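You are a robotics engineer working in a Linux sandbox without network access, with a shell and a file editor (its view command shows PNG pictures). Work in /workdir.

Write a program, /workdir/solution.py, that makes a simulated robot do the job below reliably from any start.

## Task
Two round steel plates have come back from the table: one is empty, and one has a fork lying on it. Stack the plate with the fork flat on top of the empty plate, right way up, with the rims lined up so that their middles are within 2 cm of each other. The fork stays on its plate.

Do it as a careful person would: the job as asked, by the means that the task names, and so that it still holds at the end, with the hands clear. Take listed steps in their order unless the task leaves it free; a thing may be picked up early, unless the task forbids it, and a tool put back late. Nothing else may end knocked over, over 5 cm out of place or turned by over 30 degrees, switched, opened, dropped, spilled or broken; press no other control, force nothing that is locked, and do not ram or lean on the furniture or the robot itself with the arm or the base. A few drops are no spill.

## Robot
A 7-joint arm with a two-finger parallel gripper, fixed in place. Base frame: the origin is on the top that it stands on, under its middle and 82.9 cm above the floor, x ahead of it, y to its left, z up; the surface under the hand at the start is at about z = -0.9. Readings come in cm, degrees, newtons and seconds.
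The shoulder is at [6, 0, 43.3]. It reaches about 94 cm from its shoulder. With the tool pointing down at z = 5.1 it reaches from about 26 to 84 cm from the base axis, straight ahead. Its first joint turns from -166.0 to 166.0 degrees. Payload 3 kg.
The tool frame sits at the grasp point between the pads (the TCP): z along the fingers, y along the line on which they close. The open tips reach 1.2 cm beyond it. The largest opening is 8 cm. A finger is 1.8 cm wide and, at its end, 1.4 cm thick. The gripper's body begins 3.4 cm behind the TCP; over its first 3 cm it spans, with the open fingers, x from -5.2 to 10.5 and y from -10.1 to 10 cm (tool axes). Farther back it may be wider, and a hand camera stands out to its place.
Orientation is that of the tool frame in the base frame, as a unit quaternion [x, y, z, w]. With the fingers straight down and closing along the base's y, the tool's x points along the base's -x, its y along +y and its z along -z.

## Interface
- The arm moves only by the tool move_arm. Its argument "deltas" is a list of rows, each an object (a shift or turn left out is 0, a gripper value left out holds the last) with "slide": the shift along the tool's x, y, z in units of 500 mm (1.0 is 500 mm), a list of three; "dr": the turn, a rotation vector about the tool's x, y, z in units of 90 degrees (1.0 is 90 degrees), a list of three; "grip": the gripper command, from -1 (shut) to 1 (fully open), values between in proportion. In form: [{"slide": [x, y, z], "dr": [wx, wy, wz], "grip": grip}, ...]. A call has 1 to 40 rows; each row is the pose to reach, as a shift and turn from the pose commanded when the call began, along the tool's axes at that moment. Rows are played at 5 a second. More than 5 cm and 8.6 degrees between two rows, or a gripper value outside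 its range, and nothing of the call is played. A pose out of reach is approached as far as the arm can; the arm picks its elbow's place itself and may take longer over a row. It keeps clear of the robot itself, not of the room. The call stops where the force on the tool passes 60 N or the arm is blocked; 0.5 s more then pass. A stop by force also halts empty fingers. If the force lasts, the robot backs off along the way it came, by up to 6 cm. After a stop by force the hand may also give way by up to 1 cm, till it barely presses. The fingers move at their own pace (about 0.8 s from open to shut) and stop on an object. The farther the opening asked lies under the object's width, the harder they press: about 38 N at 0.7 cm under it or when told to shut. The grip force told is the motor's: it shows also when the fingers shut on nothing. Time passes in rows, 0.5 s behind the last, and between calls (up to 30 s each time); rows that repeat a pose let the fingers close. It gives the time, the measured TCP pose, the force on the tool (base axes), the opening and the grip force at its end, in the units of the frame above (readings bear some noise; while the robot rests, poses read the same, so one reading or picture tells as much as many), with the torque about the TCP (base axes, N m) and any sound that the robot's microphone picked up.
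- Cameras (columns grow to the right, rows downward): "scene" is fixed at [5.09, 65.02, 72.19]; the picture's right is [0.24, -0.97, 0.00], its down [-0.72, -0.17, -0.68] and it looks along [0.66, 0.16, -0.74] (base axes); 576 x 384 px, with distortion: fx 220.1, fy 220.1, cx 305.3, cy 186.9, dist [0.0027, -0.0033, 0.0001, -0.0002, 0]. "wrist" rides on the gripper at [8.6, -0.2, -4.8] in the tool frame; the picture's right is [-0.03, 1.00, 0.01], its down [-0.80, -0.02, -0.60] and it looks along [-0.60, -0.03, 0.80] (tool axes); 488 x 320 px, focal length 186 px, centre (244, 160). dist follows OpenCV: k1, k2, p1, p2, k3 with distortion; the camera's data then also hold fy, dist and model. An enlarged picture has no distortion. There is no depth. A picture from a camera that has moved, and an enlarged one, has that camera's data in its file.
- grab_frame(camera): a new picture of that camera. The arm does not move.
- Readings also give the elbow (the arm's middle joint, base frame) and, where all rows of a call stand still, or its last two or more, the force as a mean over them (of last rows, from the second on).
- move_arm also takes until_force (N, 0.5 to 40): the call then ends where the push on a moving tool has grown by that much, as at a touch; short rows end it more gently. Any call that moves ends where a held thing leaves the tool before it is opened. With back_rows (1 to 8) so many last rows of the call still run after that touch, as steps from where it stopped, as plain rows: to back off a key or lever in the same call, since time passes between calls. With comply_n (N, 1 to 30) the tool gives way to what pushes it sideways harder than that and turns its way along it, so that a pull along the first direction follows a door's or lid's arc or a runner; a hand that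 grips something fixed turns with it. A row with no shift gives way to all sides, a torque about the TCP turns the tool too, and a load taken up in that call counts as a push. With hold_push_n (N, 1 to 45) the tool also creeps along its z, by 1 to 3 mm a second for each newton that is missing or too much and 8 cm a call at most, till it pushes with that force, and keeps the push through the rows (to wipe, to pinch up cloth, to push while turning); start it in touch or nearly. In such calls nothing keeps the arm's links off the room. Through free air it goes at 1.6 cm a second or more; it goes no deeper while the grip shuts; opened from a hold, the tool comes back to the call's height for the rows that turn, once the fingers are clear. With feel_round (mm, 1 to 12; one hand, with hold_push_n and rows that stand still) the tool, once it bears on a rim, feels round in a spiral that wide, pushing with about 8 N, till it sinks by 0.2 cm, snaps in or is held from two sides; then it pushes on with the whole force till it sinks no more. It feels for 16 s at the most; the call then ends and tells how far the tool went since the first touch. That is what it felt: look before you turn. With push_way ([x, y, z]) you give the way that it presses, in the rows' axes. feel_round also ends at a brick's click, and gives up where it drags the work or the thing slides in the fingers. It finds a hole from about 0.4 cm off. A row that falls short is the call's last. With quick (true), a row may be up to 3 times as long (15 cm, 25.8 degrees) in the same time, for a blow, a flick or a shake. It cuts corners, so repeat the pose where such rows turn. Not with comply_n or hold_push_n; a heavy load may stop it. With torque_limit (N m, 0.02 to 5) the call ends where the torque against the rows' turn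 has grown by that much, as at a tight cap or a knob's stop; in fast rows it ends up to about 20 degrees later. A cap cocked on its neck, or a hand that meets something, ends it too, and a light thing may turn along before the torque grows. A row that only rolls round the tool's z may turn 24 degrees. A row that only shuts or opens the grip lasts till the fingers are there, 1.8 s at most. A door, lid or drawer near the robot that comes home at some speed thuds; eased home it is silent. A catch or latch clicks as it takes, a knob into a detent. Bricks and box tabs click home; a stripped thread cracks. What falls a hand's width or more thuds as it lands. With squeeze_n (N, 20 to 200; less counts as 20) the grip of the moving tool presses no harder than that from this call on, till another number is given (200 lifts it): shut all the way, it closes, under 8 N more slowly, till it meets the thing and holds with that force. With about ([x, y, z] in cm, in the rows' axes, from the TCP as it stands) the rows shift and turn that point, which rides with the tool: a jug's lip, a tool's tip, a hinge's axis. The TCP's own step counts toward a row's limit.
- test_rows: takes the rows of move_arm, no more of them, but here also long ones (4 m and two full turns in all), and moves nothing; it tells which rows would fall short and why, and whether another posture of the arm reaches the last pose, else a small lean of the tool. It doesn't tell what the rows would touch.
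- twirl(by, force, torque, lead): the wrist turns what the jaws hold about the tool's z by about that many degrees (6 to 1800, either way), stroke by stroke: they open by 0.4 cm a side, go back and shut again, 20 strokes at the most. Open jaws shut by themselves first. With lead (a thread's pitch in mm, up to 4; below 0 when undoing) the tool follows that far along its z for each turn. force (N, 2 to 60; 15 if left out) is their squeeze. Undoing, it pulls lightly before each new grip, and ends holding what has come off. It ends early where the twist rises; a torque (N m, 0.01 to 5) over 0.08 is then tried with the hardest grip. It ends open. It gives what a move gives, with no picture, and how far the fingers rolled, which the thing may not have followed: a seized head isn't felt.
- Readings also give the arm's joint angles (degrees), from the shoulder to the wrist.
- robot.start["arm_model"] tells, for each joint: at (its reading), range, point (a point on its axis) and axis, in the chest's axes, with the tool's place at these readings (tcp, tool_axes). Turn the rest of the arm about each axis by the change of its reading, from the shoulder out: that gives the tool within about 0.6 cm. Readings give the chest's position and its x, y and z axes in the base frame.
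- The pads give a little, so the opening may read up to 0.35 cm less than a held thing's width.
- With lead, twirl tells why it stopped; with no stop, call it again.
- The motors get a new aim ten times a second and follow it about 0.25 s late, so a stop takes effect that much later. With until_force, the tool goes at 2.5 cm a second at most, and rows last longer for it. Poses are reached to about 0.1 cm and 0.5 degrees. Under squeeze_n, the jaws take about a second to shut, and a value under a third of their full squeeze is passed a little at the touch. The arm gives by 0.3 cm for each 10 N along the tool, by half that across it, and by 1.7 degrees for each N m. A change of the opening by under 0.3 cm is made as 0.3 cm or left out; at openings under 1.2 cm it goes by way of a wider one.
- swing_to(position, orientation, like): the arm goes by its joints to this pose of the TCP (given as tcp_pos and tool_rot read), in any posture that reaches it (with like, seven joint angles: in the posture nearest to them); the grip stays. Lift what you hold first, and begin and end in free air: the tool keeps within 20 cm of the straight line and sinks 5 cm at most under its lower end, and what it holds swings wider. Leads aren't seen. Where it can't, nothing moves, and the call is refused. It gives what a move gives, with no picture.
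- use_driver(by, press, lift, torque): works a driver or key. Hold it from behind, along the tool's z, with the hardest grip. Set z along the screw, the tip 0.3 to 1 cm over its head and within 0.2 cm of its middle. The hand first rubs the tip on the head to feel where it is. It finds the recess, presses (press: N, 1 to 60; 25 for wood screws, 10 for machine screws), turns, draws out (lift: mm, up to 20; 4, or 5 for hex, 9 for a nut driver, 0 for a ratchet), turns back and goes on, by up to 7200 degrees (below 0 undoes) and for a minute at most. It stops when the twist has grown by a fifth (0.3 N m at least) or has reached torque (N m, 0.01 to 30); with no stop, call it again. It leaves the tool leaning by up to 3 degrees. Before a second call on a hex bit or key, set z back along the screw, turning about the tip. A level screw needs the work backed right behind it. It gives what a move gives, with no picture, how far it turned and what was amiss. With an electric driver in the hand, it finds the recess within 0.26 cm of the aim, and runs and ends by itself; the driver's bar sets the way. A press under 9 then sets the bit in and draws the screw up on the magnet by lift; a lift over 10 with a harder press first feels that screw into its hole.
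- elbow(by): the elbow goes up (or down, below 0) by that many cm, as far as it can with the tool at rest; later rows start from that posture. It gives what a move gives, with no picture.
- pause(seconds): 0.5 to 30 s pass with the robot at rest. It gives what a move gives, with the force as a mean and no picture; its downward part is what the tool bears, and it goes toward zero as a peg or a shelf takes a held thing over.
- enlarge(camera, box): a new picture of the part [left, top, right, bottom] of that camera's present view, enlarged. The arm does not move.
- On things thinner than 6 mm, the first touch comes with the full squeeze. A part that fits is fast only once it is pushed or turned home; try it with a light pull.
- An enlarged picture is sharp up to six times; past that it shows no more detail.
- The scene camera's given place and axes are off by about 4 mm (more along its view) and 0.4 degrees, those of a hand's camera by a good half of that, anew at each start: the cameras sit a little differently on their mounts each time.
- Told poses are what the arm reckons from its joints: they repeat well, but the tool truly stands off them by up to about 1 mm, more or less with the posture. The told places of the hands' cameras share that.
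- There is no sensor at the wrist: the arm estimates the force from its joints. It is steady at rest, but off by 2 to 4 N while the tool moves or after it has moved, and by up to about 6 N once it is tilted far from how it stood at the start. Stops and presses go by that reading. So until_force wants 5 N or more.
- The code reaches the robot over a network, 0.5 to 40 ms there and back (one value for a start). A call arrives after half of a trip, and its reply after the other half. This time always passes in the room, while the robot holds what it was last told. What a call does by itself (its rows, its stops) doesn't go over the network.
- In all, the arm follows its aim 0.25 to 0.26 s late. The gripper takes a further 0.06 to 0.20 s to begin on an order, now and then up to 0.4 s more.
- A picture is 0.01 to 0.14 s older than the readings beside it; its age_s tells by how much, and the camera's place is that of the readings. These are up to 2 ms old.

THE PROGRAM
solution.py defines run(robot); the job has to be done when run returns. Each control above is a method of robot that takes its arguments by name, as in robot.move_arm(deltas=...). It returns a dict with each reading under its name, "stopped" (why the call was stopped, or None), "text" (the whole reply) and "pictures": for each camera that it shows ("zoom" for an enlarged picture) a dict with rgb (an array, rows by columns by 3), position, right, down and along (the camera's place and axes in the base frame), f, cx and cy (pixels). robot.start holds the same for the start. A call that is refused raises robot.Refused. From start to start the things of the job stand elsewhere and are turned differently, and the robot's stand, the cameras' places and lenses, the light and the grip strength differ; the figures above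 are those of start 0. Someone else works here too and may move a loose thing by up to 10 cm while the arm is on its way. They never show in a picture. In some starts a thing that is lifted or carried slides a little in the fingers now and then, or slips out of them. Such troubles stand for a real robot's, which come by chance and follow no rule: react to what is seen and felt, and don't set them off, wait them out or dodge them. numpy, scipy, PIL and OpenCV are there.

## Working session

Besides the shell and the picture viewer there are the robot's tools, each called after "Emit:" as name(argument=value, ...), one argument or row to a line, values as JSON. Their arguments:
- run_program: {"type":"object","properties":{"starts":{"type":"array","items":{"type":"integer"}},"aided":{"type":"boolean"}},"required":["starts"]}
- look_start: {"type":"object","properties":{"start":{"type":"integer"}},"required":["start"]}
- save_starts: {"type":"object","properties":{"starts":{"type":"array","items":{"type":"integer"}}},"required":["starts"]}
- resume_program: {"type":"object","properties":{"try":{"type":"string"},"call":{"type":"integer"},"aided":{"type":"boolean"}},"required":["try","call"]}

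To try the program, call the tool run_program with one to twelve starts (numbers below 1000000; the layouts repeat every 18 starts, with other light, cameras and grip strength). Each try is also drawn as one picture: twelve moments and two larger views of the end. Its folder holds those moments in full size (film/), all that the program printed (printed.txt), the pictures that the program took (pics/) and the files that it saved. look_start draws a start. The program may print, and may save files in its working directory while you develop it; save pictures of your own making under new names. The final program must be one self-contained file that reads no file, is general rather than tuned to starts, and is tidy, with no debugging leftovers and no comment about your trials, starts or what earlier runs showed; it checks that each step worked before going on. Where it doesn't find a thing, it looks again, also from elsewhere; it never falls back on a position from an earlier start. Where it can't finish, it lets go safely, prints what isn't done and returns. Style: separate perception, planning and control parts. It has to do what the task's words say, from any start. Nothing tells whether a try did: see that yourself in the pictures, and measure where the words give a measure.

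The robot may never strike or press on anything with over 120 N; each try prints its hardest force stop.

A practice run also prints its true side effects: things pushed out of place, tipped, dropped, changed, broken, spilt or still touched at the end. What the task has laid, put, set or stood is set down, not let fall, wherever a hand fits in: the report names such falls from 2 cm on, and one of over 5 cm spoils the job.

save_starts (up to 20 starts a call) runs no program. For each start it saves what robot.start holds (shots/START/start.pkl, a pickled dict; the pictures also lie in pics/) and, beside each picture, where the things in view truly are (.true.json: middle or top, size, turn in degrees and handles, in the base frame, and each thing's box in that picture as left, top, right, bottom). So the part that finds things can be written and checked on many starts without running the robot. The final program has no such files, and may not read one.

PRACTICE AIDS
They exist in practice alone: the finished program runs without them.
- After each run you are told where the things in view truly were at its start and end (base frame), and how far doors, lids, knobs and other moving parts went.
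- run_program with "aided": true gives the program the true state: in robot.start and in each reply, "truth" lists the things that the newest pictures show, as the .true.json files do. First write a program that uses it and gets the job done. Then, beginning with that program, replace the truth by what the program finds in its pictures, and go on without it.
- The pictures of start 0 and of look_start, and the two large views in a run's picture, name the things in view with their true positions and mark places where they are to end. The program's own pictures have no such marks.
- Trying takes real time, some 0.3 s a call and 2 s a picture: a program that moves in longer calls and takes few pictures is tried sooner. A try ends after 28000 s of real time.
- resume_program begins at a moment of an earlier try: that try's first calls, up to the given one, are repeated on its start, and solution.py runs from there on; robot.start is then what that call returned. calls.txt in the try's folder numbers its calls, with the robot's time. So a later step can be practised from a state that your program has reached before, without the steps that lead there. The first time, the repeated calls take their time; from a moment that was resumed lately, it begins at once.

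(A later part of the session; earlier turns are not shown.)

Emit:
run_program(
  starts=[200,201,202,203,204,205,206,207,208,209,210,212],
)

```text
start 200: the program ran to its end; ended at 77 s after 55 calls; force stops 0; side effects: none; picture: runs/036_start200/film.png
truly, at the start (base frame, cm): steel plate middle [34.1, 30.8, 0.6], turned -138.0 degrees; steel plate middle [72.2, 44.0, 0.6], turned 28.0 degrees; small steel bowl middle [56.3, 32.1, 1.3], turned 170.0 degrees; fork middle [34.1, 30.8, 0.8], turned -138.0 degrees; tea strainer middle [45.2, 18.6, 1.7], turned -135.0 degrees; tea pan middle [47.5, 5.0, 4.2], turned -148.0 degrees; steel tumbler middle [31.4, 3.9, 3.9], turned -125.0 degrees; rice cooker heat dial middle [67.0, 7.6, 4.5], turned to 210.0 degrees (shut 210.0, open 0.0); top left drawer unit drawer middle [57.1, 35.0, -13.6], slid to 0.0 (shut 0.0, open 47.5)
truly, at the end (base frame, cm): steel plate middle [72.1, 44.1, 2.3], turned -138.0 degrees; steel plate middle [72.1, 44.0, 0.6], turned 28.0 degrees; fork middle [72.3, 43.8, 2.5], turned -141.0 degrees; sponge middle [70.9, 66.4, 0.9]; small steel bowl middle [56.3, 32.1, 1.3], turned 170.0 degrees; top left drawer unit drawer middle [57.1, 35.0, -13.6], slid to 0.0 (shut 0.0, open 47.5); blender speed dial middle [88.8, 25.2, 7.8], turned to 0.0 degrees (shut 0.0, open 120.0); dish cloth middle [94.4, 59.8, -0.6], its own corners [[95.6, 76.4, -0.6], [78.3, 61.6, -0.5], [93.1, 44.1, -0.6], [110.4, 58.9, -0.5]], 100% lying open; tea strainer middle [45.2, 18.6, 1.7], turned -135.0 degrees
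truly, parts that move: rice cooker heat dial turns from 210 (shut) to 0 (open) degrees: 210 at the start, 210 to 210 on the way, 210 at the end; top left drawer unit drawer slides from 0 (shut) to 475 (open) mm: 0 at the start, 0 to 0 on the way, 0 at the end; blender speed dial turns from 0 (shut) to 120 (open) degrees: 0 at the start, 0 to 0 on the way, 0 at the end; second left drawer unit drawer slides from 0 (shut) to 475 (open) mm: 0 at the start, 0 to 0 on the way, 0 at the end
The plates are stacked: middles 0.0 cm apart, tilt 0.5 degrees.

start 201: the program ran to its end; ended at 89 s after 63 calls; force stops 0; side effects: none; picture: runs/036_start201/film.png
truly, at the start (base frame, cm): steel plate middle [38.5, 36.2, 0.8], turned -137.0 degrees; steel plate middle [71.6, 47.0, 0.8], turned -42.0 degrees; fork middle [38.5, 36.2, 1.1], turned -137.0 degrees; tea strainer middle [47.2, 22.5, 1.8], turned -137.0 degrees; steel tumbler middle [35.6, 8.4, 4.2], turned -137.0 degrees; steel tumbler middle [31.3, -1.1, 4.2], turned -117.0 degrees
truly, at the end (base frame, cm): steel plate middle [71.7, 47.1, 2.5], turned -140.0 degrees; steel plate middle [71.7, 47.1, 0.8], turned -42.0 degrees; fork middle [71.7, 47.0, 2.7], turned -140.0 degrees; small steel bowl middle [61.0, 29.4, 1.6], turned -153.0 degrees; sponge middle [75.1, 75.0, 1.2]; top left drawer unit drawer middle [61.5, 40.7, -13.3], slid to 0.0 (shut 0.0, open 47.5); blender speed dial middle [93.3, 31.4, 8.0], turned to 0.0 degrees (shut 0.0, open 120.0)
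truly, parts that move: rice cooker heat dial turns from 210 (shut) to 0 (open) degrees: 210 at the start, 210 to 210 on the way, 210 at the end; blender speed dial turns from 0 (shut) to 120 (open) degrees: 0 at the start, 0 to 0 on the way, 0 at the end; top left drawer unit drawer slides from 0 (shut) to 475 (open) mm: 0 at the start, 0 to 0 on the way, 0 at the end; second left drawer unit drawer slides from 0 (shut) to 475 (open) mm: 0 at the start, 0 to 0 on the way, 0 at the end
The plates are stacked: middles 0.0 cm apart, tilt 0.4 degrees.

start 202: the program ran to its end; ended at 81 s after 63 calls; force stops 0; side effects: none; picture: runs/036_start202/film.png
truly, at the start (base frame, cm): steel plate middle [31.6, 23.3, 0.9], turned -138.0 degrees; steel plate middle [68.6, 35.2, 0.9], turned 135.0 degrees; small steel bowl middle [55.1, 17.4, 1.6], turned -95.0 degrees; tea strainer middle [40.1, 9.4, 1.8], turned -138.0 degrees; fork middle [31.6, 23.3, 1.1], turned -138.0 degrees; tea pan middle [49.8, -1.7, 4.5], turned -139.0 degrees; rice cooker heat dial middle [64.5, 0.1, 4.8], turned to 210.0 degrees (shut 210.0, open 0.0); steel tumbler middle [27.1, -3.0, 4.2], turned -142.0 degrees; top left drawer unit drawer middle [54.6, 27.4, -13.3], slid to 0.0 (shut 0.0, open 47.5); rice cooker lid middle [71.9, -8.1, 17.4], turned -138.0 degrees; rice cooker middle [71.9, -8.2, 7.2], turned -138.0 degrees; steel tumbler middle [22.9, -12.0, 4.2], turned -138.0 degrees; blender speed dial middle [86.4, 17.7, 8.1], turned to 0.0 degrees (shut 0.0, open 120.0)
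truly, at the end (base frame, cm): steel plate middle [68.6, 35.2, 2.5], turned -130.0 degrees; steel plate middle [68.6, 35.2, 0.9], turned 135.0 degrees; fork middle [68.7, 35.3, 2.8], turned -129.0 degrees; sponge middle [69.4, 62.5, 1.2]; small steel bowl middle [55.1, 17.4, 1.6], turned -95.0 degrees; dish cloth middle [92.0, 52.3, -0.3], its own corners [[93.2, 68.8, -0.3], [75.9, 54.1, -0.2], [90.7, 36.6, -0.3], [108.0, 51.3, -0.3]], 100% lying open; top left drawer unit drawer middle [54.6, 27.4, -13.3], slid to 0.0 (shut 0.0, open 47.5); blender speed dial middle [86.4, 17.7, 8.1], turned to 0.0 degrees (shut 0.0, open 120.0); dish brush middle [86.0, 78.0, 1.6], turned -134.0 degrees
truly, parts that move: rice cooker heat dial turns from 210 (shut) to 0 (open) degrees: 210 at the start, 210 to 210 on the way, 210 at the end; top left drawer unit drawer slides from 0 (shut) to 475 (open) mm: 0 at the start, 0 to 0 on the way, 0 at the end; blender speed dial turns from 0 (shut) to 120 (open) degrees: 0 at the start, 0 to 0 on the way, 0 at the end; second left drawer unit drawer slides from 0 (shut) to 475 (open) mm: 0 at the start, 0 to 0 on the way, 0 at the end
The plates are stacked: middles 0.0 cm apart, tilt 0.2 degrees.

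start 203: the program ran to its end; ended at 82 s after 63 calls; force stops 0; side effects: none; picture: runs/036_start203/film.png
truly, at the start (base frame, cm): steel plate middle [30.8, 30.3, 0.5], turned -135.0 degrees; steel plate middle [68.2, 38.1, 0.5], turned 140.0 degrees; fork middle [30.8, 30.3, 0.7], turned -135.0 degrees; small steel bowl middle [52.0, 26.0, 1.2], turned -135.0 degrees; tea strainer middle [39.9, 16.8, 1.5], turned -135.0 degrees; steel tumbler middle [30.7, 3.2, 3.8], turned -147.0 degrees
truly, at the end (base frame, cm): steel plate middle [68.3, 38.1, 2.2], turned -134.0 degrees; steel plate middle [68.3, 38.1, 0.5], turned 140.0 degrees; fork middle [68.3, 38.2, 2.4], turned -133.0 degrees; small steel bowl middle [52.0, 26.0, 1.2], turned -135.0 degrees; sponge middle [68.9, 70.6, 0.8]; blender speed dial middle [85.7, 27.5, 7.7], turned to 0.0 degrees (shut 0.0, open 120.0); top left drawer unit drawer middle [53.5, 35.6, -13.7], slid to 0.0 (shut 0.0, open 47.5); dish cloth middle [89.6, 62.3, -0.7], its own corners [[89.9, 78.9, -0.7], [73.4, 63.3, -0.6], [89.1, 46.6, -0.7], [105.5, 62.2, -0.6]], 100% lying open; blender jug middle [90.5, 19.1, 24.5], turned -135.0 degrees; rice cooker heat dial middle [64.8, 8.8, 4.4], turned to 210.0 degrees (shut 210.0, open 0.0); blender lid middle [92.2, 20.9, 35.4], turned -135.0 degrees
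truly, parts that move: blender speed dial turns from 0 (shut) to 120 (open) degrees: 0 at the start, 0 to 0 on the way, 0 at the end; rice cooker heat dial turns from 210 (shut) to 0 (open) degrees: 210 at the start, 210 to 210 on the way, 210 at the end; blender drive turns from 0 (shut) to 180 (open) degrees: -0 at the start, -0 to -0 on the way, -0 at the end; top left drawer unit drawer slides from 0 (shut) to 475 (open) mm: 0 at the start, 0 to 0 on the way, 0 at the end; second left drawer unit drawer slides from 0 (shut) to 475 (open) mm: 0 at the start, 0 to 0 on the way, 0 at the end; top sink unit drawer slides from 0 (shut) to 475 (open) mm: 0 at the start, 0 to 0 on the way, 0 at the end
The plates are stacked: middles 0.0 cm apart, tilt 0.1 degrees.

start 204: the program ran to its end; ended at 86 s after 66 calls; force stops 0; side effects: none; picture: runs/036_start204/film.png
truly, at the start (base frame, cm): steel plate middle [29.3, 23.4, 0.7], turned -139.0 degrees; steel plate middle [66.7, 39.7, 0.7], turned 42.0 degrees; small steel bowl middle [53.2, 17.8, 1.5], turned -83.0 degrees; tea pan middle [43.3, -1.6, 4.4], turned -139.0 degrees; tea strainer middle [37.7, 9.4, 1.8], turned -139.0 degrees; rice cooker heat dial middle [62.0, -0.1, 4.6], turned to 210.0 degrees (shut 210.0, open 0.0); rice cooker lid middle [69.3, -8.4, 17.2], turned -139.0 degrees; fork middle [29.3, 23.4, 0.9], turned -139.0 degrees; steel tumbler middle [28.3, -4.1, 4.0], turned -119.0 degrees; rice tin lid middle [49.7, -16.5, 9.0], turned -101.0 degrees; rice cooker middle [69.3, -8.4, 7.1], turned -139.0 degrees; rice tin middle [49.7, -16.5, 4.4], turned -101.0 degrees; blender speed dial middle [84.0, 17.3, 7.9], turned to 0.0 degrees (shut 0.0, open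 120.0); blender jug middle [88.3, 8.7, 24.7], turned -139.0 degrees; top left drawer unit drawer middle [52.4, 27.3, -13.5], slid to 0.0 (shut 0.0, open 47.5); blender lid middle [90.1, 10.3, 35.7], turned -139.0 degrees
truly, at the end (base frame, cm): steel plate middle [66.8, 39.6, 2.4], turned -130.0 degrees; steel plate middle [66.8, 39.6, 0.7], turned 42.0 degrees; fork middle [66.6, 39.3, 2.6], turned -132.0 degrees; sponge middle [75.8, 64.8, 1.1]; small steel bowl middle [53.2, 17.8, 1.5], turned -83.0 degrees; dish cloth middle [90.0, 51.8, -0.5], its own corners [[91.3, 68.4, -0.5], [73.9, 53.8, -0.4], [88.6, 36.1, -0.5], [105.9, 50.7, -0.4]], 100% lying open; top left drawer unit drawer middle [52.4, 27.3, -13.5], slid to 0.0 (shut 0.0, open 47.5)
truly, parts that move: rice cooker heat dial turns from 210 (shut) to 0 (open) degrees: 210 at the start, 210 to 210 on the way, 210 at the end; blender speed dial turns from 0 (shut) to 120 (open) degrees: 0 at the start, 0 to 0 on the way, 0 at the end; top left drawer unit drawer slides from 0 (shut) to 475 (open) mm: 0 at the start, 0 to 0 on the way, 0 at the end; kitchen spray bottle trigger turns from 0 (shut) to 20 (open) degrees: -0 at the start, -0 to -0 on the way, -0 at the end; second left drawer unit drawer slides from 0 (shut) to 475 (open) mm: 0 at the start, 0 to 0 on the way, 0 at the end; top sink unit drawer slides from 0 (shut) to 475 (open) mm: 0 at the start, 0 to 0 on the way, 0 at the end; second sink unit drawer slides from 0 (shut) to 475 (open) mm: 0 at the start, 0 to 0 on the way, 0 at the end
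The plates are stacked: middles 0.0 cm apart, tilt 0.4 degrees.

start 205: the program ran to its end; ended at 85 s after 65 calls; force stops 0; side effects: none; picture: runs/036_start205/film.png
truly, at the start (base frame, cm): steel plate middle [31.5, 33.0, 0.4], turned -134.0 degrees; steel plate middle [65.7, 47.4, 0.4], turned 51.0 degrees; fork middle [31.5, 33.0, 0.7], turned -134.0 degrees
truly, at the end (base frame, cm): steel plate middle [65.7, 47.5, 2.1], turned -133.0 degrees; steel plate middle [65.7, 47.4, 0.4], turned 52.0 degrees; fork middle [65.8, 47.5, 2.3], turned -132.0 degrees; small steel bowl middle [54.4, 30.4, 1.2], turned -168.0 degrees; sponge middle [72.8, 74.3, 0.8]; blender speed dial middle [86.5, 31.2, 7.7], turned to 0.0 degrees (shut 0.0, open 120.0); dish cloth middle [89.7, 66.2, -0.7], its own corners [[89.6, 82.8, -0.7], [73.5, 66.8, -0.6], [89.5, 50.4, -0.7], [105.6, 66.4, -0.7]], 100% lying open
truly, parts that move: blender speed dial turns from 0 (shut) to 120 (open) degrees: 0 at the start, 0 to 0 on the way, 0 at the end; rice cooker heat dial turns from 210 (shut) to 0 (open) degrees: 210 at the start, 210 to 210 on the way, 210 at the end; second left drawer unit drawer slides from 0 (shut) to 475 (open) mm: 0 at the start, 0 to 0 on the way, 0 at the end; top left drawer unit drawer slides from 0 (shut) to 475 (open) mm: 0 at the start, 0 to 0 on the way, 0 at the end
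The plates are stacked: middles 0.0 cm apart, tilt 0.4 degrees.

start 206: the program ran to its end; ended at 79 s after 55 calls; force stops 0; side effects: none; picture: runs/036_start206/film.png
truly, at the start (base frame, cm): steel plate middle [38.2, 32.1, 0.4], turned -136.0 degrees; steel plate middle [77.2, 41.1, 0.4], turned -113.0 degrees; fork middle [38.2, 32.1, 0.6], turned -136.0 degrees; small steel bowl middle [58.2, 30.4, 1.1], turned -107.0 degrees; tea strainer middle [47.2, 18.5, 1.5], turned -136.0 degrees; steel tumbler middle [32.6, 7.3, 3.7], turned -96.0 degrees; tea pan middle [54.5, 7.2, 4.0], turned -135.0 degrees; top left drawer unit drawer middle [61.1, 37.1, -13.8], slid to 0.0 (shut 0.0, open 47.5)
truly, at the end (base frame, cm): steel plate middle [77.3, 41.2, 2.0], turned -135.0 degrees; steel plate middle [77.3, 41.2, 0.4], turned -113.0 degrees; fork middle [77.3, 40.8, 2.3], turned -138.0 degrees; small steel bowl middle [58.2, 30.4, 1.1], turned -107.0 degrees; sponge middle [74.7, 70.5, 0.7]; blender speed dial middle [93.1, 28.5, 7.6], turned to 0.0 degrees (shut 0.0, open 120.0); top left drawer unit drawer middle [61.1, 37.1, -13.8], slid to 0.0 (shut 0.0, open 47.5); kitchen spray bottle middle [105.8, 47.5, 10.3], turned 178.0 degrees; rice cooker heat dial middle [72.0, 10.1, 4.3], turned to 210.0 degrees (shut 210.0, open 0.0); dish cloth middle [97.5, 63.4, -0.8], its own corners [[98.0, 80.0, -0.8], [81.3, 64.6, -0.7], [96.8, 47.6, -0.8], [113.4, 63.0, -0.8]], 100% lying open; blender jug middle [97.8, 20.1, 24.4], turned -136.0 degrees; tea strainer middle [47.2, 18.5, 1.5], turned -136.0 degrees; tea pan middle [54.5, 7.2, 4.0], turned -135.0 degrees
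truly, parts that move: top left drawer unit drawer slides from 0 (shut) to 475 (open) mm: 0 at the start, 0 to 0 on the way, 0 at the end; rice cooker heat dial turns from 210 (shut) to 0 (open) degrees: 210 at the start, 210 to 210 on the way, 210 at the end; blender speed dial turns from 0 (shut) to 120 (open) degrees: 0 at the start, 0 to 0 on the way, 0 at the end; second left drawer unit drawer slides from 0 (shut) to 475 (open) mm: 0 at the start, 0 to 0 on the way, 0 at the end; top sink unit drawer slides from 0 (shut) to 475 (open) mm: 0 at the start, 0 to 0 on the way, 0 at the end
The plates are stacked: middles 0.1 cm apart, tilt 1.3 degrees.

start 207: the program ran to its end; ended at 150 s after 109 calls; force stops 0; side effects: none; picture: runs/036_start207/film.png
truly, at the start (base frame, cm): steel plate middle [24.4, 25.4, 0.9], turned -130.0 degrees; steel plate middle [66.4, 37.8, 0.9], turned 43.0 degrees; rice cooker lid middle [68.7, 0.0, 17.4], turned -130.0 degrees; tea pan middle [46.0, 2.3, 4.5], turned -110.0 degrees; rice cooker heat dial middle [60.3, 7.1, 4.8], turned to 210.0 degrees (shut 210.0, open 0.0); rice tin lid middle [48.8, -14.9, 9.1], turned -76.0 degrees; tea strainer middle [34.7, 12.8, 2.0], turned -130.0 degrees; rice cooker middle [68.7, 0.0, 7.2], turned -130.0 degrees; rice tin middle [48.8, -14.9, 4.6], turned -76.0 degrees; steel tumbler middle [27.1, -3.0, 4.2], turned -154.0 degrees; small steel bowl middle [48.0, 27.8, 1.6], turned -144.0 degrees; rice cooker plug middle [71.5, -20.0, 20.6], turned -130.0 degrees; small tea tin lid middle [59.3, -18.0, 4.6], turned -80.0 degrees; small tea tin middle [59.3, -18.0, 2.4], turned -80.0 degrees; lump of jaggery middle [35.6, -17.4, 1.3], turned -136.0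 degrees; lump of jaggery middle [31.8, -17.8, 1.3], turned -125.0 degrees
truly, at the end (base frame, cm): steel plate middle [66.4, 37.8, 2.5], turned -115.0 degrees; steel plate middle [66.5, 37.7, 0.9], turned 43.0 degrees; fork middle [66.7, 37.8, 2.8], turned -113.0 degrees; sponge middle [58.3, 67.3, 1.2]; small steel bowl middle [48.0, 27.8, 1.6], turned -144.0 degrees; kitchen spray bottle trigger middle [89.7, 47.5, 17.6], turned to -0.0 degrees (shut 0.0, open 20.0); kitchen spray bottle middle [87.0, 46.0, 10.9], turned -150.0 degrees; blender speed dial middle [79.4, 27.6, 8.1], turned to 0.0 degrees (shut 0.0, open 120.0); dish cloth middle [80.1, 62.6, -0.3], its own corners [[78.9, 79.2, -0.3], [63.9, 62.2, -0.2], [81.0, 46.9, -0.3], [96.0, 64.0, -0.2]], 100% lying open; blender jug middle [84.9, 19.7, 24.9], turned -130.0 degrees; top left drawer unit drawer middle [46.6, 32.8, -13.3], slid to 0.0 (shut 0.0, open 47.5); blender middle [86.5, 21.6, 7.1], turned -130.0 degrees; dish brush middle [70.5, 87.3, 1.6], turned -126.0 degrees
truly, parts that move: rice cooker heat dial turns from 210 (shut) to 0 (open) degrees: 210 at the start, 210 to 210 on the way, 210 at the end; blender speed dial turns from 0 (shut) to 120 (open) degrees: 0 at the start, 0 to 0 on the way, 0 at the end; kitchen spray bottle trigger turns from 0 (shut) to 20 (open) degrees: -0 at the start, -0 to -0 on the way, -0 at the end; blender drive turns from 0 (shut) to 180 (open) degrees: -0 at the start, -0 to -0 on the way, -0 at the end; top left drawer unit drawer slides from 0 (shut) to 475 (open) mm: 0 at the start, 0 to 0 on the way, 0 at the end; second left drawer unit drawer slides from 0 (shut) to 475 (open) mm: 0 at the start, 0 to 0 on the way, 0 at the end; top sink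 unit drawer slides from 0 (shut) to 475 (open) mm: 0 at the start, 0 to 0 on the way, 0 at the end
Setback: the plate slipped out of the fingers.
The plates are stacked: middles 0.0 cm apart, tilt 1.2 degrees.

start 208: the program ran to its end; ended at 79 s after 63 calls; force stops 0; side effects: none; picture: runs/036_start208/film.png
truly, at the start (base frame, cm): steel plate middle [33.1, 35.0, 1.1], turned -132.0 degrees; steel plate middle [75.2, 49.9, 1.1], turned -44.0 degrees; tea strainer middle [43.0, 22.0, 2.3], turned -132.0 degrees; fork middle [33.1, 35.0, 1.4], turned -132.0 degrees; steel tumbler middle [32.4, 10.6, 4.5], turned -113.0 degrees; tea pan middle [49.9, 11.8, 4.8], turned -132.0 degrees; steel tumbler middle [28.3, -1.1, 4.5], turned -132.0 degrees; small steel bowl middle [58.0, 33.0, 1.9], turned -130.0 degrees; rice tin lid middle [55.4, -2.9, 9.4], turned -175.0 degrees; rice cooker heat dial middle [68.3, 15.4, 5.1], turned to 210.0 degrees (shut 210.0, open 0.0); lump of jaggery middle [40.7, -6.9, 1.6], turned -162.0 degrees; rice tin middle [55.4, -2.9, 4.9], turned -175.0 degrees
truly, at the end (base frame, cm): steel plate middle [75.2, 49.9, 2.8], turned -128.0 degrees; steel plate middle [75.2, 49.9, 1.1], turned -44.0 degrees; fork middle [75.2, 50.1, 3.1], turned -127.0 degrees; small steel bowl middle [58.0, 33.0, 1.9], turned -130.0 degrees; blender speed dial middle [88.1, 35.3, 8.4], turned to 0.0 degrees (shut 0.0, open 120.0); sponge middle [67.9, 82.9, 1.5]; kitchen spray bottle middle [97.6, 51.9, 11.1], turned -171.0 degrees; blender jug middle [93.3, 27.3, 25.2], turned -132.0 degrees; dish cloth middle [90.0, 70.3, 0.0], its own corners [[89.3, 86.9, 0.0], [73.8, 70.4, 0.1], [90.4, 54.6, 0.0],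 [105.9, 71.1, 0.0]], 100% lying open; rice cooker heat dial middle [68.3, 15.4, 5.1], turned to 210.0 degrees (shut 210.0, open 0.0); tea pan middle [49.9, 11.8, 4.8], turned -132.0 degrees; blender middle [95.0, 29.1, 7.4], turned -132.0 degrees; tea strainer middle [43.0, 22.0, 2.3], turned -132.0 degrees
truly, parts that move: rice cooker heat dial turns from 210 (shut) to 0 (open) degrees: 210 at the start, 210 to 210 on the way, 210 at the end; blender speed dial turns from 0 (shut) to 120 (open) degrees: 0 at the start, 0 to 0 on the way, 0 at the end; second left drawer unit drawer slides from 0 (shut) to 475 (open) mm: 0 at the start, 0 to 0 on the way, 0 at the end; top sink unit drawer slides from 0 (shut) to 475 (open) mm: 0 at the start, 0 to 0 on the way, 0 at the end
The plates are stacked: middles 0.0 cm apart, tilt 0.3 degrees.

start 209: the program ran to its end; ended at 81 s after 63 calls; force stops 0; side effects: none; picture: runs/036_start209/film.png
truly, at the start (base frame, cm): steel plate middle [32.4, 31.2, 1.2], turned -136.0 degrees; steel plate middle [72.0, 40.2, 1.2], turned 55.0 degrees; tea pan middle [49.3, 5.9, 4.8], turned -130.0 degrees; tea strainer middle [41.4, 17.7, 2.1], turned -136.0 degrees; steel tumbler middle [32.7, 5.5, 4.5], turned -153.0 degrees; small steel bowl middle [56.7, 27.2, 1.9], turned -152.0 degrees; rice cooker heat dial middle [66.3, 9.4, 5.1], turned to 210.0 degrees (shut 210.0, open 0.0); fork middle [32.4, 31.2, 1.4], turned -136.0 degrees; rice cooker lid middle [74.0, 1.5, 17.7], turned -136.0 degrees; steel tumbler middle [26.7, -6.2, 4.5], turned -153.0 degrees; rice cooker middle [74.0, 1.5, 7.5], turned -136.0 degrees; rice tin lid middle [49.1, -19.0, 9.4], turned -100.0 degrees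; lump of jaggery middle [36.1, -13.4, 1.6], turned -121.0 degrees; rice tin middle [49.1, -19.0, 4.9], turned -100.0 degrees; lump of jaggery middle [32.5, -14.7, 1.5], turned -109.0 degrees; jaggery bowl middle [35.0, -15.8, 1.7], turned -136.0 degrees
truly, at the end (base frame, cm): steel plate middle [72.0, 40.3, 2.8], turned -134.0 degrees; steel plate middle [72.0, 40.2, 1.2], turned 55.0 degrees; fork middle [71.7, 40.1, 3.1], turned -134.0 degrees; small steel bowl middle [56.7, 27.2, 1.9], turned -152.0 degrees; sponge middle [69.1, 72.0, 1.5]; blender speed dial middle [87.3, 27.9, 8.4], turned to 0.0 degrees (shut 0.0, open 120.0); top left drawer unit drawer middle [55.2, 36.3, -13.0], slid to 0.0 (shut 0.0, open 47.5); dish cloth middle [91.5, 62.8, 0.0], its own corners [[91.9, 79.4, 0.0], [75.3, 63.9, 0.1], [90.9, 47.0, 0.0], [107.4, 62.5, 0.1]], 100% lying open; blender jug middle [92.0, 19.6, 25.2], turned -136.0 degrees; blender lid middle [93.8, 21.3, 36.1], turned -136.0 degrees
truly, parts that move: rice cooker heat dial turns from 210 (shut) to 0 (open) degrees: 210 at the start, 210 to 210 on the way, 210 at the end; blender speed dial turns from 0 (shut) to 120 (open) degrees: 0 at the start, 0 to 0 on the way, 0 at the end; blender drive turns from 0 (shut) to 180 (open) degrees: -0 at the start, -0 to -0 on the way, -0 at the end; top left drawer unit drawer slides from 0 (shut) to 475 (open) mm: 0 at the start, 0 to 0 on the way, 0 at the end; second left drawer unit drawer slides from 0 (shut) to 475 (open) mm: 0 at the start, 0 to 0 on the way, 0 at the end; top sink unit drawer slides from 0 (shut) to 475 (open) mm: 0 at the start, 0 to 0 on the way, 0 at the end
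The plates are stacked: middles 0.0 cm apart, tilt 0.3 degrees.

start 210: the program ran to its end; ended at 139 s after 110 calls; force stops 0; side effects: none; picture: runs/036_start210/film.png
truly, at the start (base frame, cm): steel plate middle [32.9, 23.9, 0.6], turned -138.0 degrees; steel plate middle [75.5, 32.8, 0.6], turned -55.0 degrees; tea strainer middle [41.3, 9.9, 1.9], turned -138.0 degrees; tea pan middle [49.5, 0.4, 4.3], turned -142.0 degrees; small steel bowl middle [60.0, 20.6, 1.4], turned -93.0 degrees; fork middle [32.9, 23.9, 0.8], turned -138.0 degrees; rice cooker heat dial middle [65.8, 0.5, 4.6], turned to 210.0 degrees (shut 210.0, open 0.0); steel tumbler middle [29.5, -3.9, 3.9], turned -138.0 degrees; rice cooker lid middle [73.1, -7.7, 17.1], turned -138.0 degrees; rice tin lid middle [46.6, -17.6, 8.9], turned 165.0 degrees; rice tin middle [46.6, -17.6, 4.4], turned 165.0 degrees; steel tumbler middle [24.2, -11.4, 3.9], turned -138.0 degrees; rice cooker middle [73.1, -7.7, 7.0], turned -138.0 degrees
truly, at the end (base frame, cm): steel plate middle [75.6, 32.7, 2.3], turned -125.0 degrees; steel plate middle [75.6, 32.8, 0.6], turned -56.0 degrees; fork middle [75.4, 32.3, 2.5], turned -126.0 degrees; sponge middle [68.7, 62.5, 1.0]; small steel bowl middle [60.0, 20.6, 1.4], turned -93.0 degrees; blender speed dial middle [87.6, 18.1, 7.8], turned to 0.0 degrees (shut 0.0, open 120.0); dish cloth middle [93.4, 52.7, -0.6], its own corners [[94.5, 69.3, -0.6], [77.3, 54.6, -0.4], [92.0, 37.0, -0.6], [109.3, 51.7, -0.5]], 100% lying open; top left drawer unit drawer middle [55.9, 27.9, -13.6], slid to 0.0 (shut 0.0, open 47.5); blender jug middle [91.9, 9.5, 24.6], turned -138.0 degrees; blender lid middle [93.8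, 11.2, 35.6], turned -138.0 degrees
truly, parts that move: rice cooker heat dial turns from 210 (shut) to 0 (open) degrees: 210 at the start, 210 to 210 on the way, 210 at the end; blender speed dial turns from 0 (shut) to 120 (open) degrees: 0 at the start, 0 to 0 on the way, 0 at the end; blender drive turns from 0 (shut) to 180 (open) degrees: -0 at the start, -0 to -0 on the way, -0 at the end; kitchen spray bottle trigger turns from 0 (shut) to 20 (open) degrees: -0 at the start, -0 to -0 on the way, -0 at the end; top left drawer unit drawer slides from 0 (shut) to 475 (open) mm: 0 at the start, 0 to 0 on the way, 0 at the end; second left drawer unit drawer slides from 0 (shut) to 475 (open) mm: 0 at the start, 0 to 0 on the way, 0 at the end; second sink unit drawer slides from 0 (shut) to 475 (open) mm: 0 at the start, 0 to 0 on the way, 0 at the end
Setback: the plate sags in the fingers.
The plates are stacked: middles 0.1 cm apart, tilt 1.0 degrees.

start 212: the program ran to its end; ended at 88 s after 63 calls; force stops 0; side effects: none; picture: runs/036_start212/film.png
truly, at the start (base frame, cm): steel plate middle [52.8, 5.3, 0.8], turned -174.0 degrees; steel plate middle [92.5, -6.8, 0.8], turned -4.0 degrees; tea pan middle [51.0, -24.0, 4.5], turned 169.0 degrees; rice tin lid middle [45.5, -41.0, 9.1], turned 161.0 degrees; tea strainer middle [51.4, -10.9, 1.9], turned -174.0 degrees; rice cooker heat dial middle [65.6, -32.9, 4.8], turned to 210.0 degrees (shut 210.0, open 0.0); rice cooker lid middle [66.7, -43.9, 17.3], turned -174.0 degrees; rice tin middle [45.5, -41.0, 4.6], turned 161.0 degrees; steel tumbler middle [33.7, -15.2, 4.2], turned -174.0 degrees; rice cooker middle [66.7, -43.9, 7.2], turned -174.0 degrees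; steel tumbler middle [24.9, -20.3, 4.2], turned 180.0 degrees; small steel bowl middle [69.1, -5.5, 1.6], turned -145.0 degrees; jaggery bowl middle [28.4, -35.4, 1.3], turned -166.0 degrees; rice cooker plug middle [54.7, -60.1, 20.6], turned -174.0 degrees; small tea tin lid middle [43.5, -53.4, 4.6], turned -174.0 degrees; fork middle [52.8, 5.3, 1.1], turned -174.0 degrees
truly, at the end (base frame, cm): steel plate middle [92.4, -6.8, 2.5], turned -104.0 degrees; steel plate middle [92.4, -6.8, 0.8], turned -3.0 degrees; fork middle [92.5, -6.8, 2.7], turned -103.0 degrees; blender speed dial middle [93.6, -31.6, 8.0], turned to 0.0 degrees (shut 0.0, open 120.0); small steel bowl middle [69.1, -5.5, 1.6], turned -145.0 degrees; blender jug middle [92.0, -41.0, 24.8], turned -174.0 degrees; rice cooker heat dial middle [65.6, -32.9, 4.8], turned to 210.0 degrees (shut 210.0, open 0.0); rice cooker lid middle [66.7, -43.9, 17.3], turned -174.0 degrees; blender middle [94.5, -40.8, 7.1], turned -174.0 degrees; tea pan middle [51.0, -24.0, 4.5], turned 169.0 degrees; kitchen spray bottle middle [113.2, -26.0, 10.8], turned -173.0 degrees; kitchen spray bottle trigger middle [116.3, -25.7, 17.6], turned to -0.0 degrees (shut 0.0, open 20.0); rice cooker middle [66.7, -43.9, 7.2], turned -174.0 degrees; top left drawer unit drawer middle [73.8, -5.0, -13.3], slid to 0.0 (shut 0.0, open 47.5); tea strainer middle [51.4, -10.9, 1.9], turned -174.0 degrees; blender plug middle [84.1, -57.2, 20.6], turned -174.0 degrees
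truly, parts that move: rice cooker heat dial turns from 210 (shut) to 0 (open) degrees: 210 at the start, 210 to 210 on the way, 210 at the end; blender speed dial turns from 0 (shut) to 120 (open) degrees: 0 at the start, 0 to 0 on the way, 0 at the end; top left drawer unit drawer slides from 0 (shut) to 475 (open) mm: 0 at the start, 0 to 0 on the way, 0 at the end; second left drawer unit drawer slides from 0 (shut) to 475 (open) mm: 0 at the start, 0 to 0 on the way, 0 at the end; kitchen spray bottle trigger turns from 0 (shut) to 20 (open) degrees: -0 at the start, -0 to -0 on the way, -0 at the end
The plates are stacked: middles 0.1 cm apart, tilt 1.1 degrees.
```

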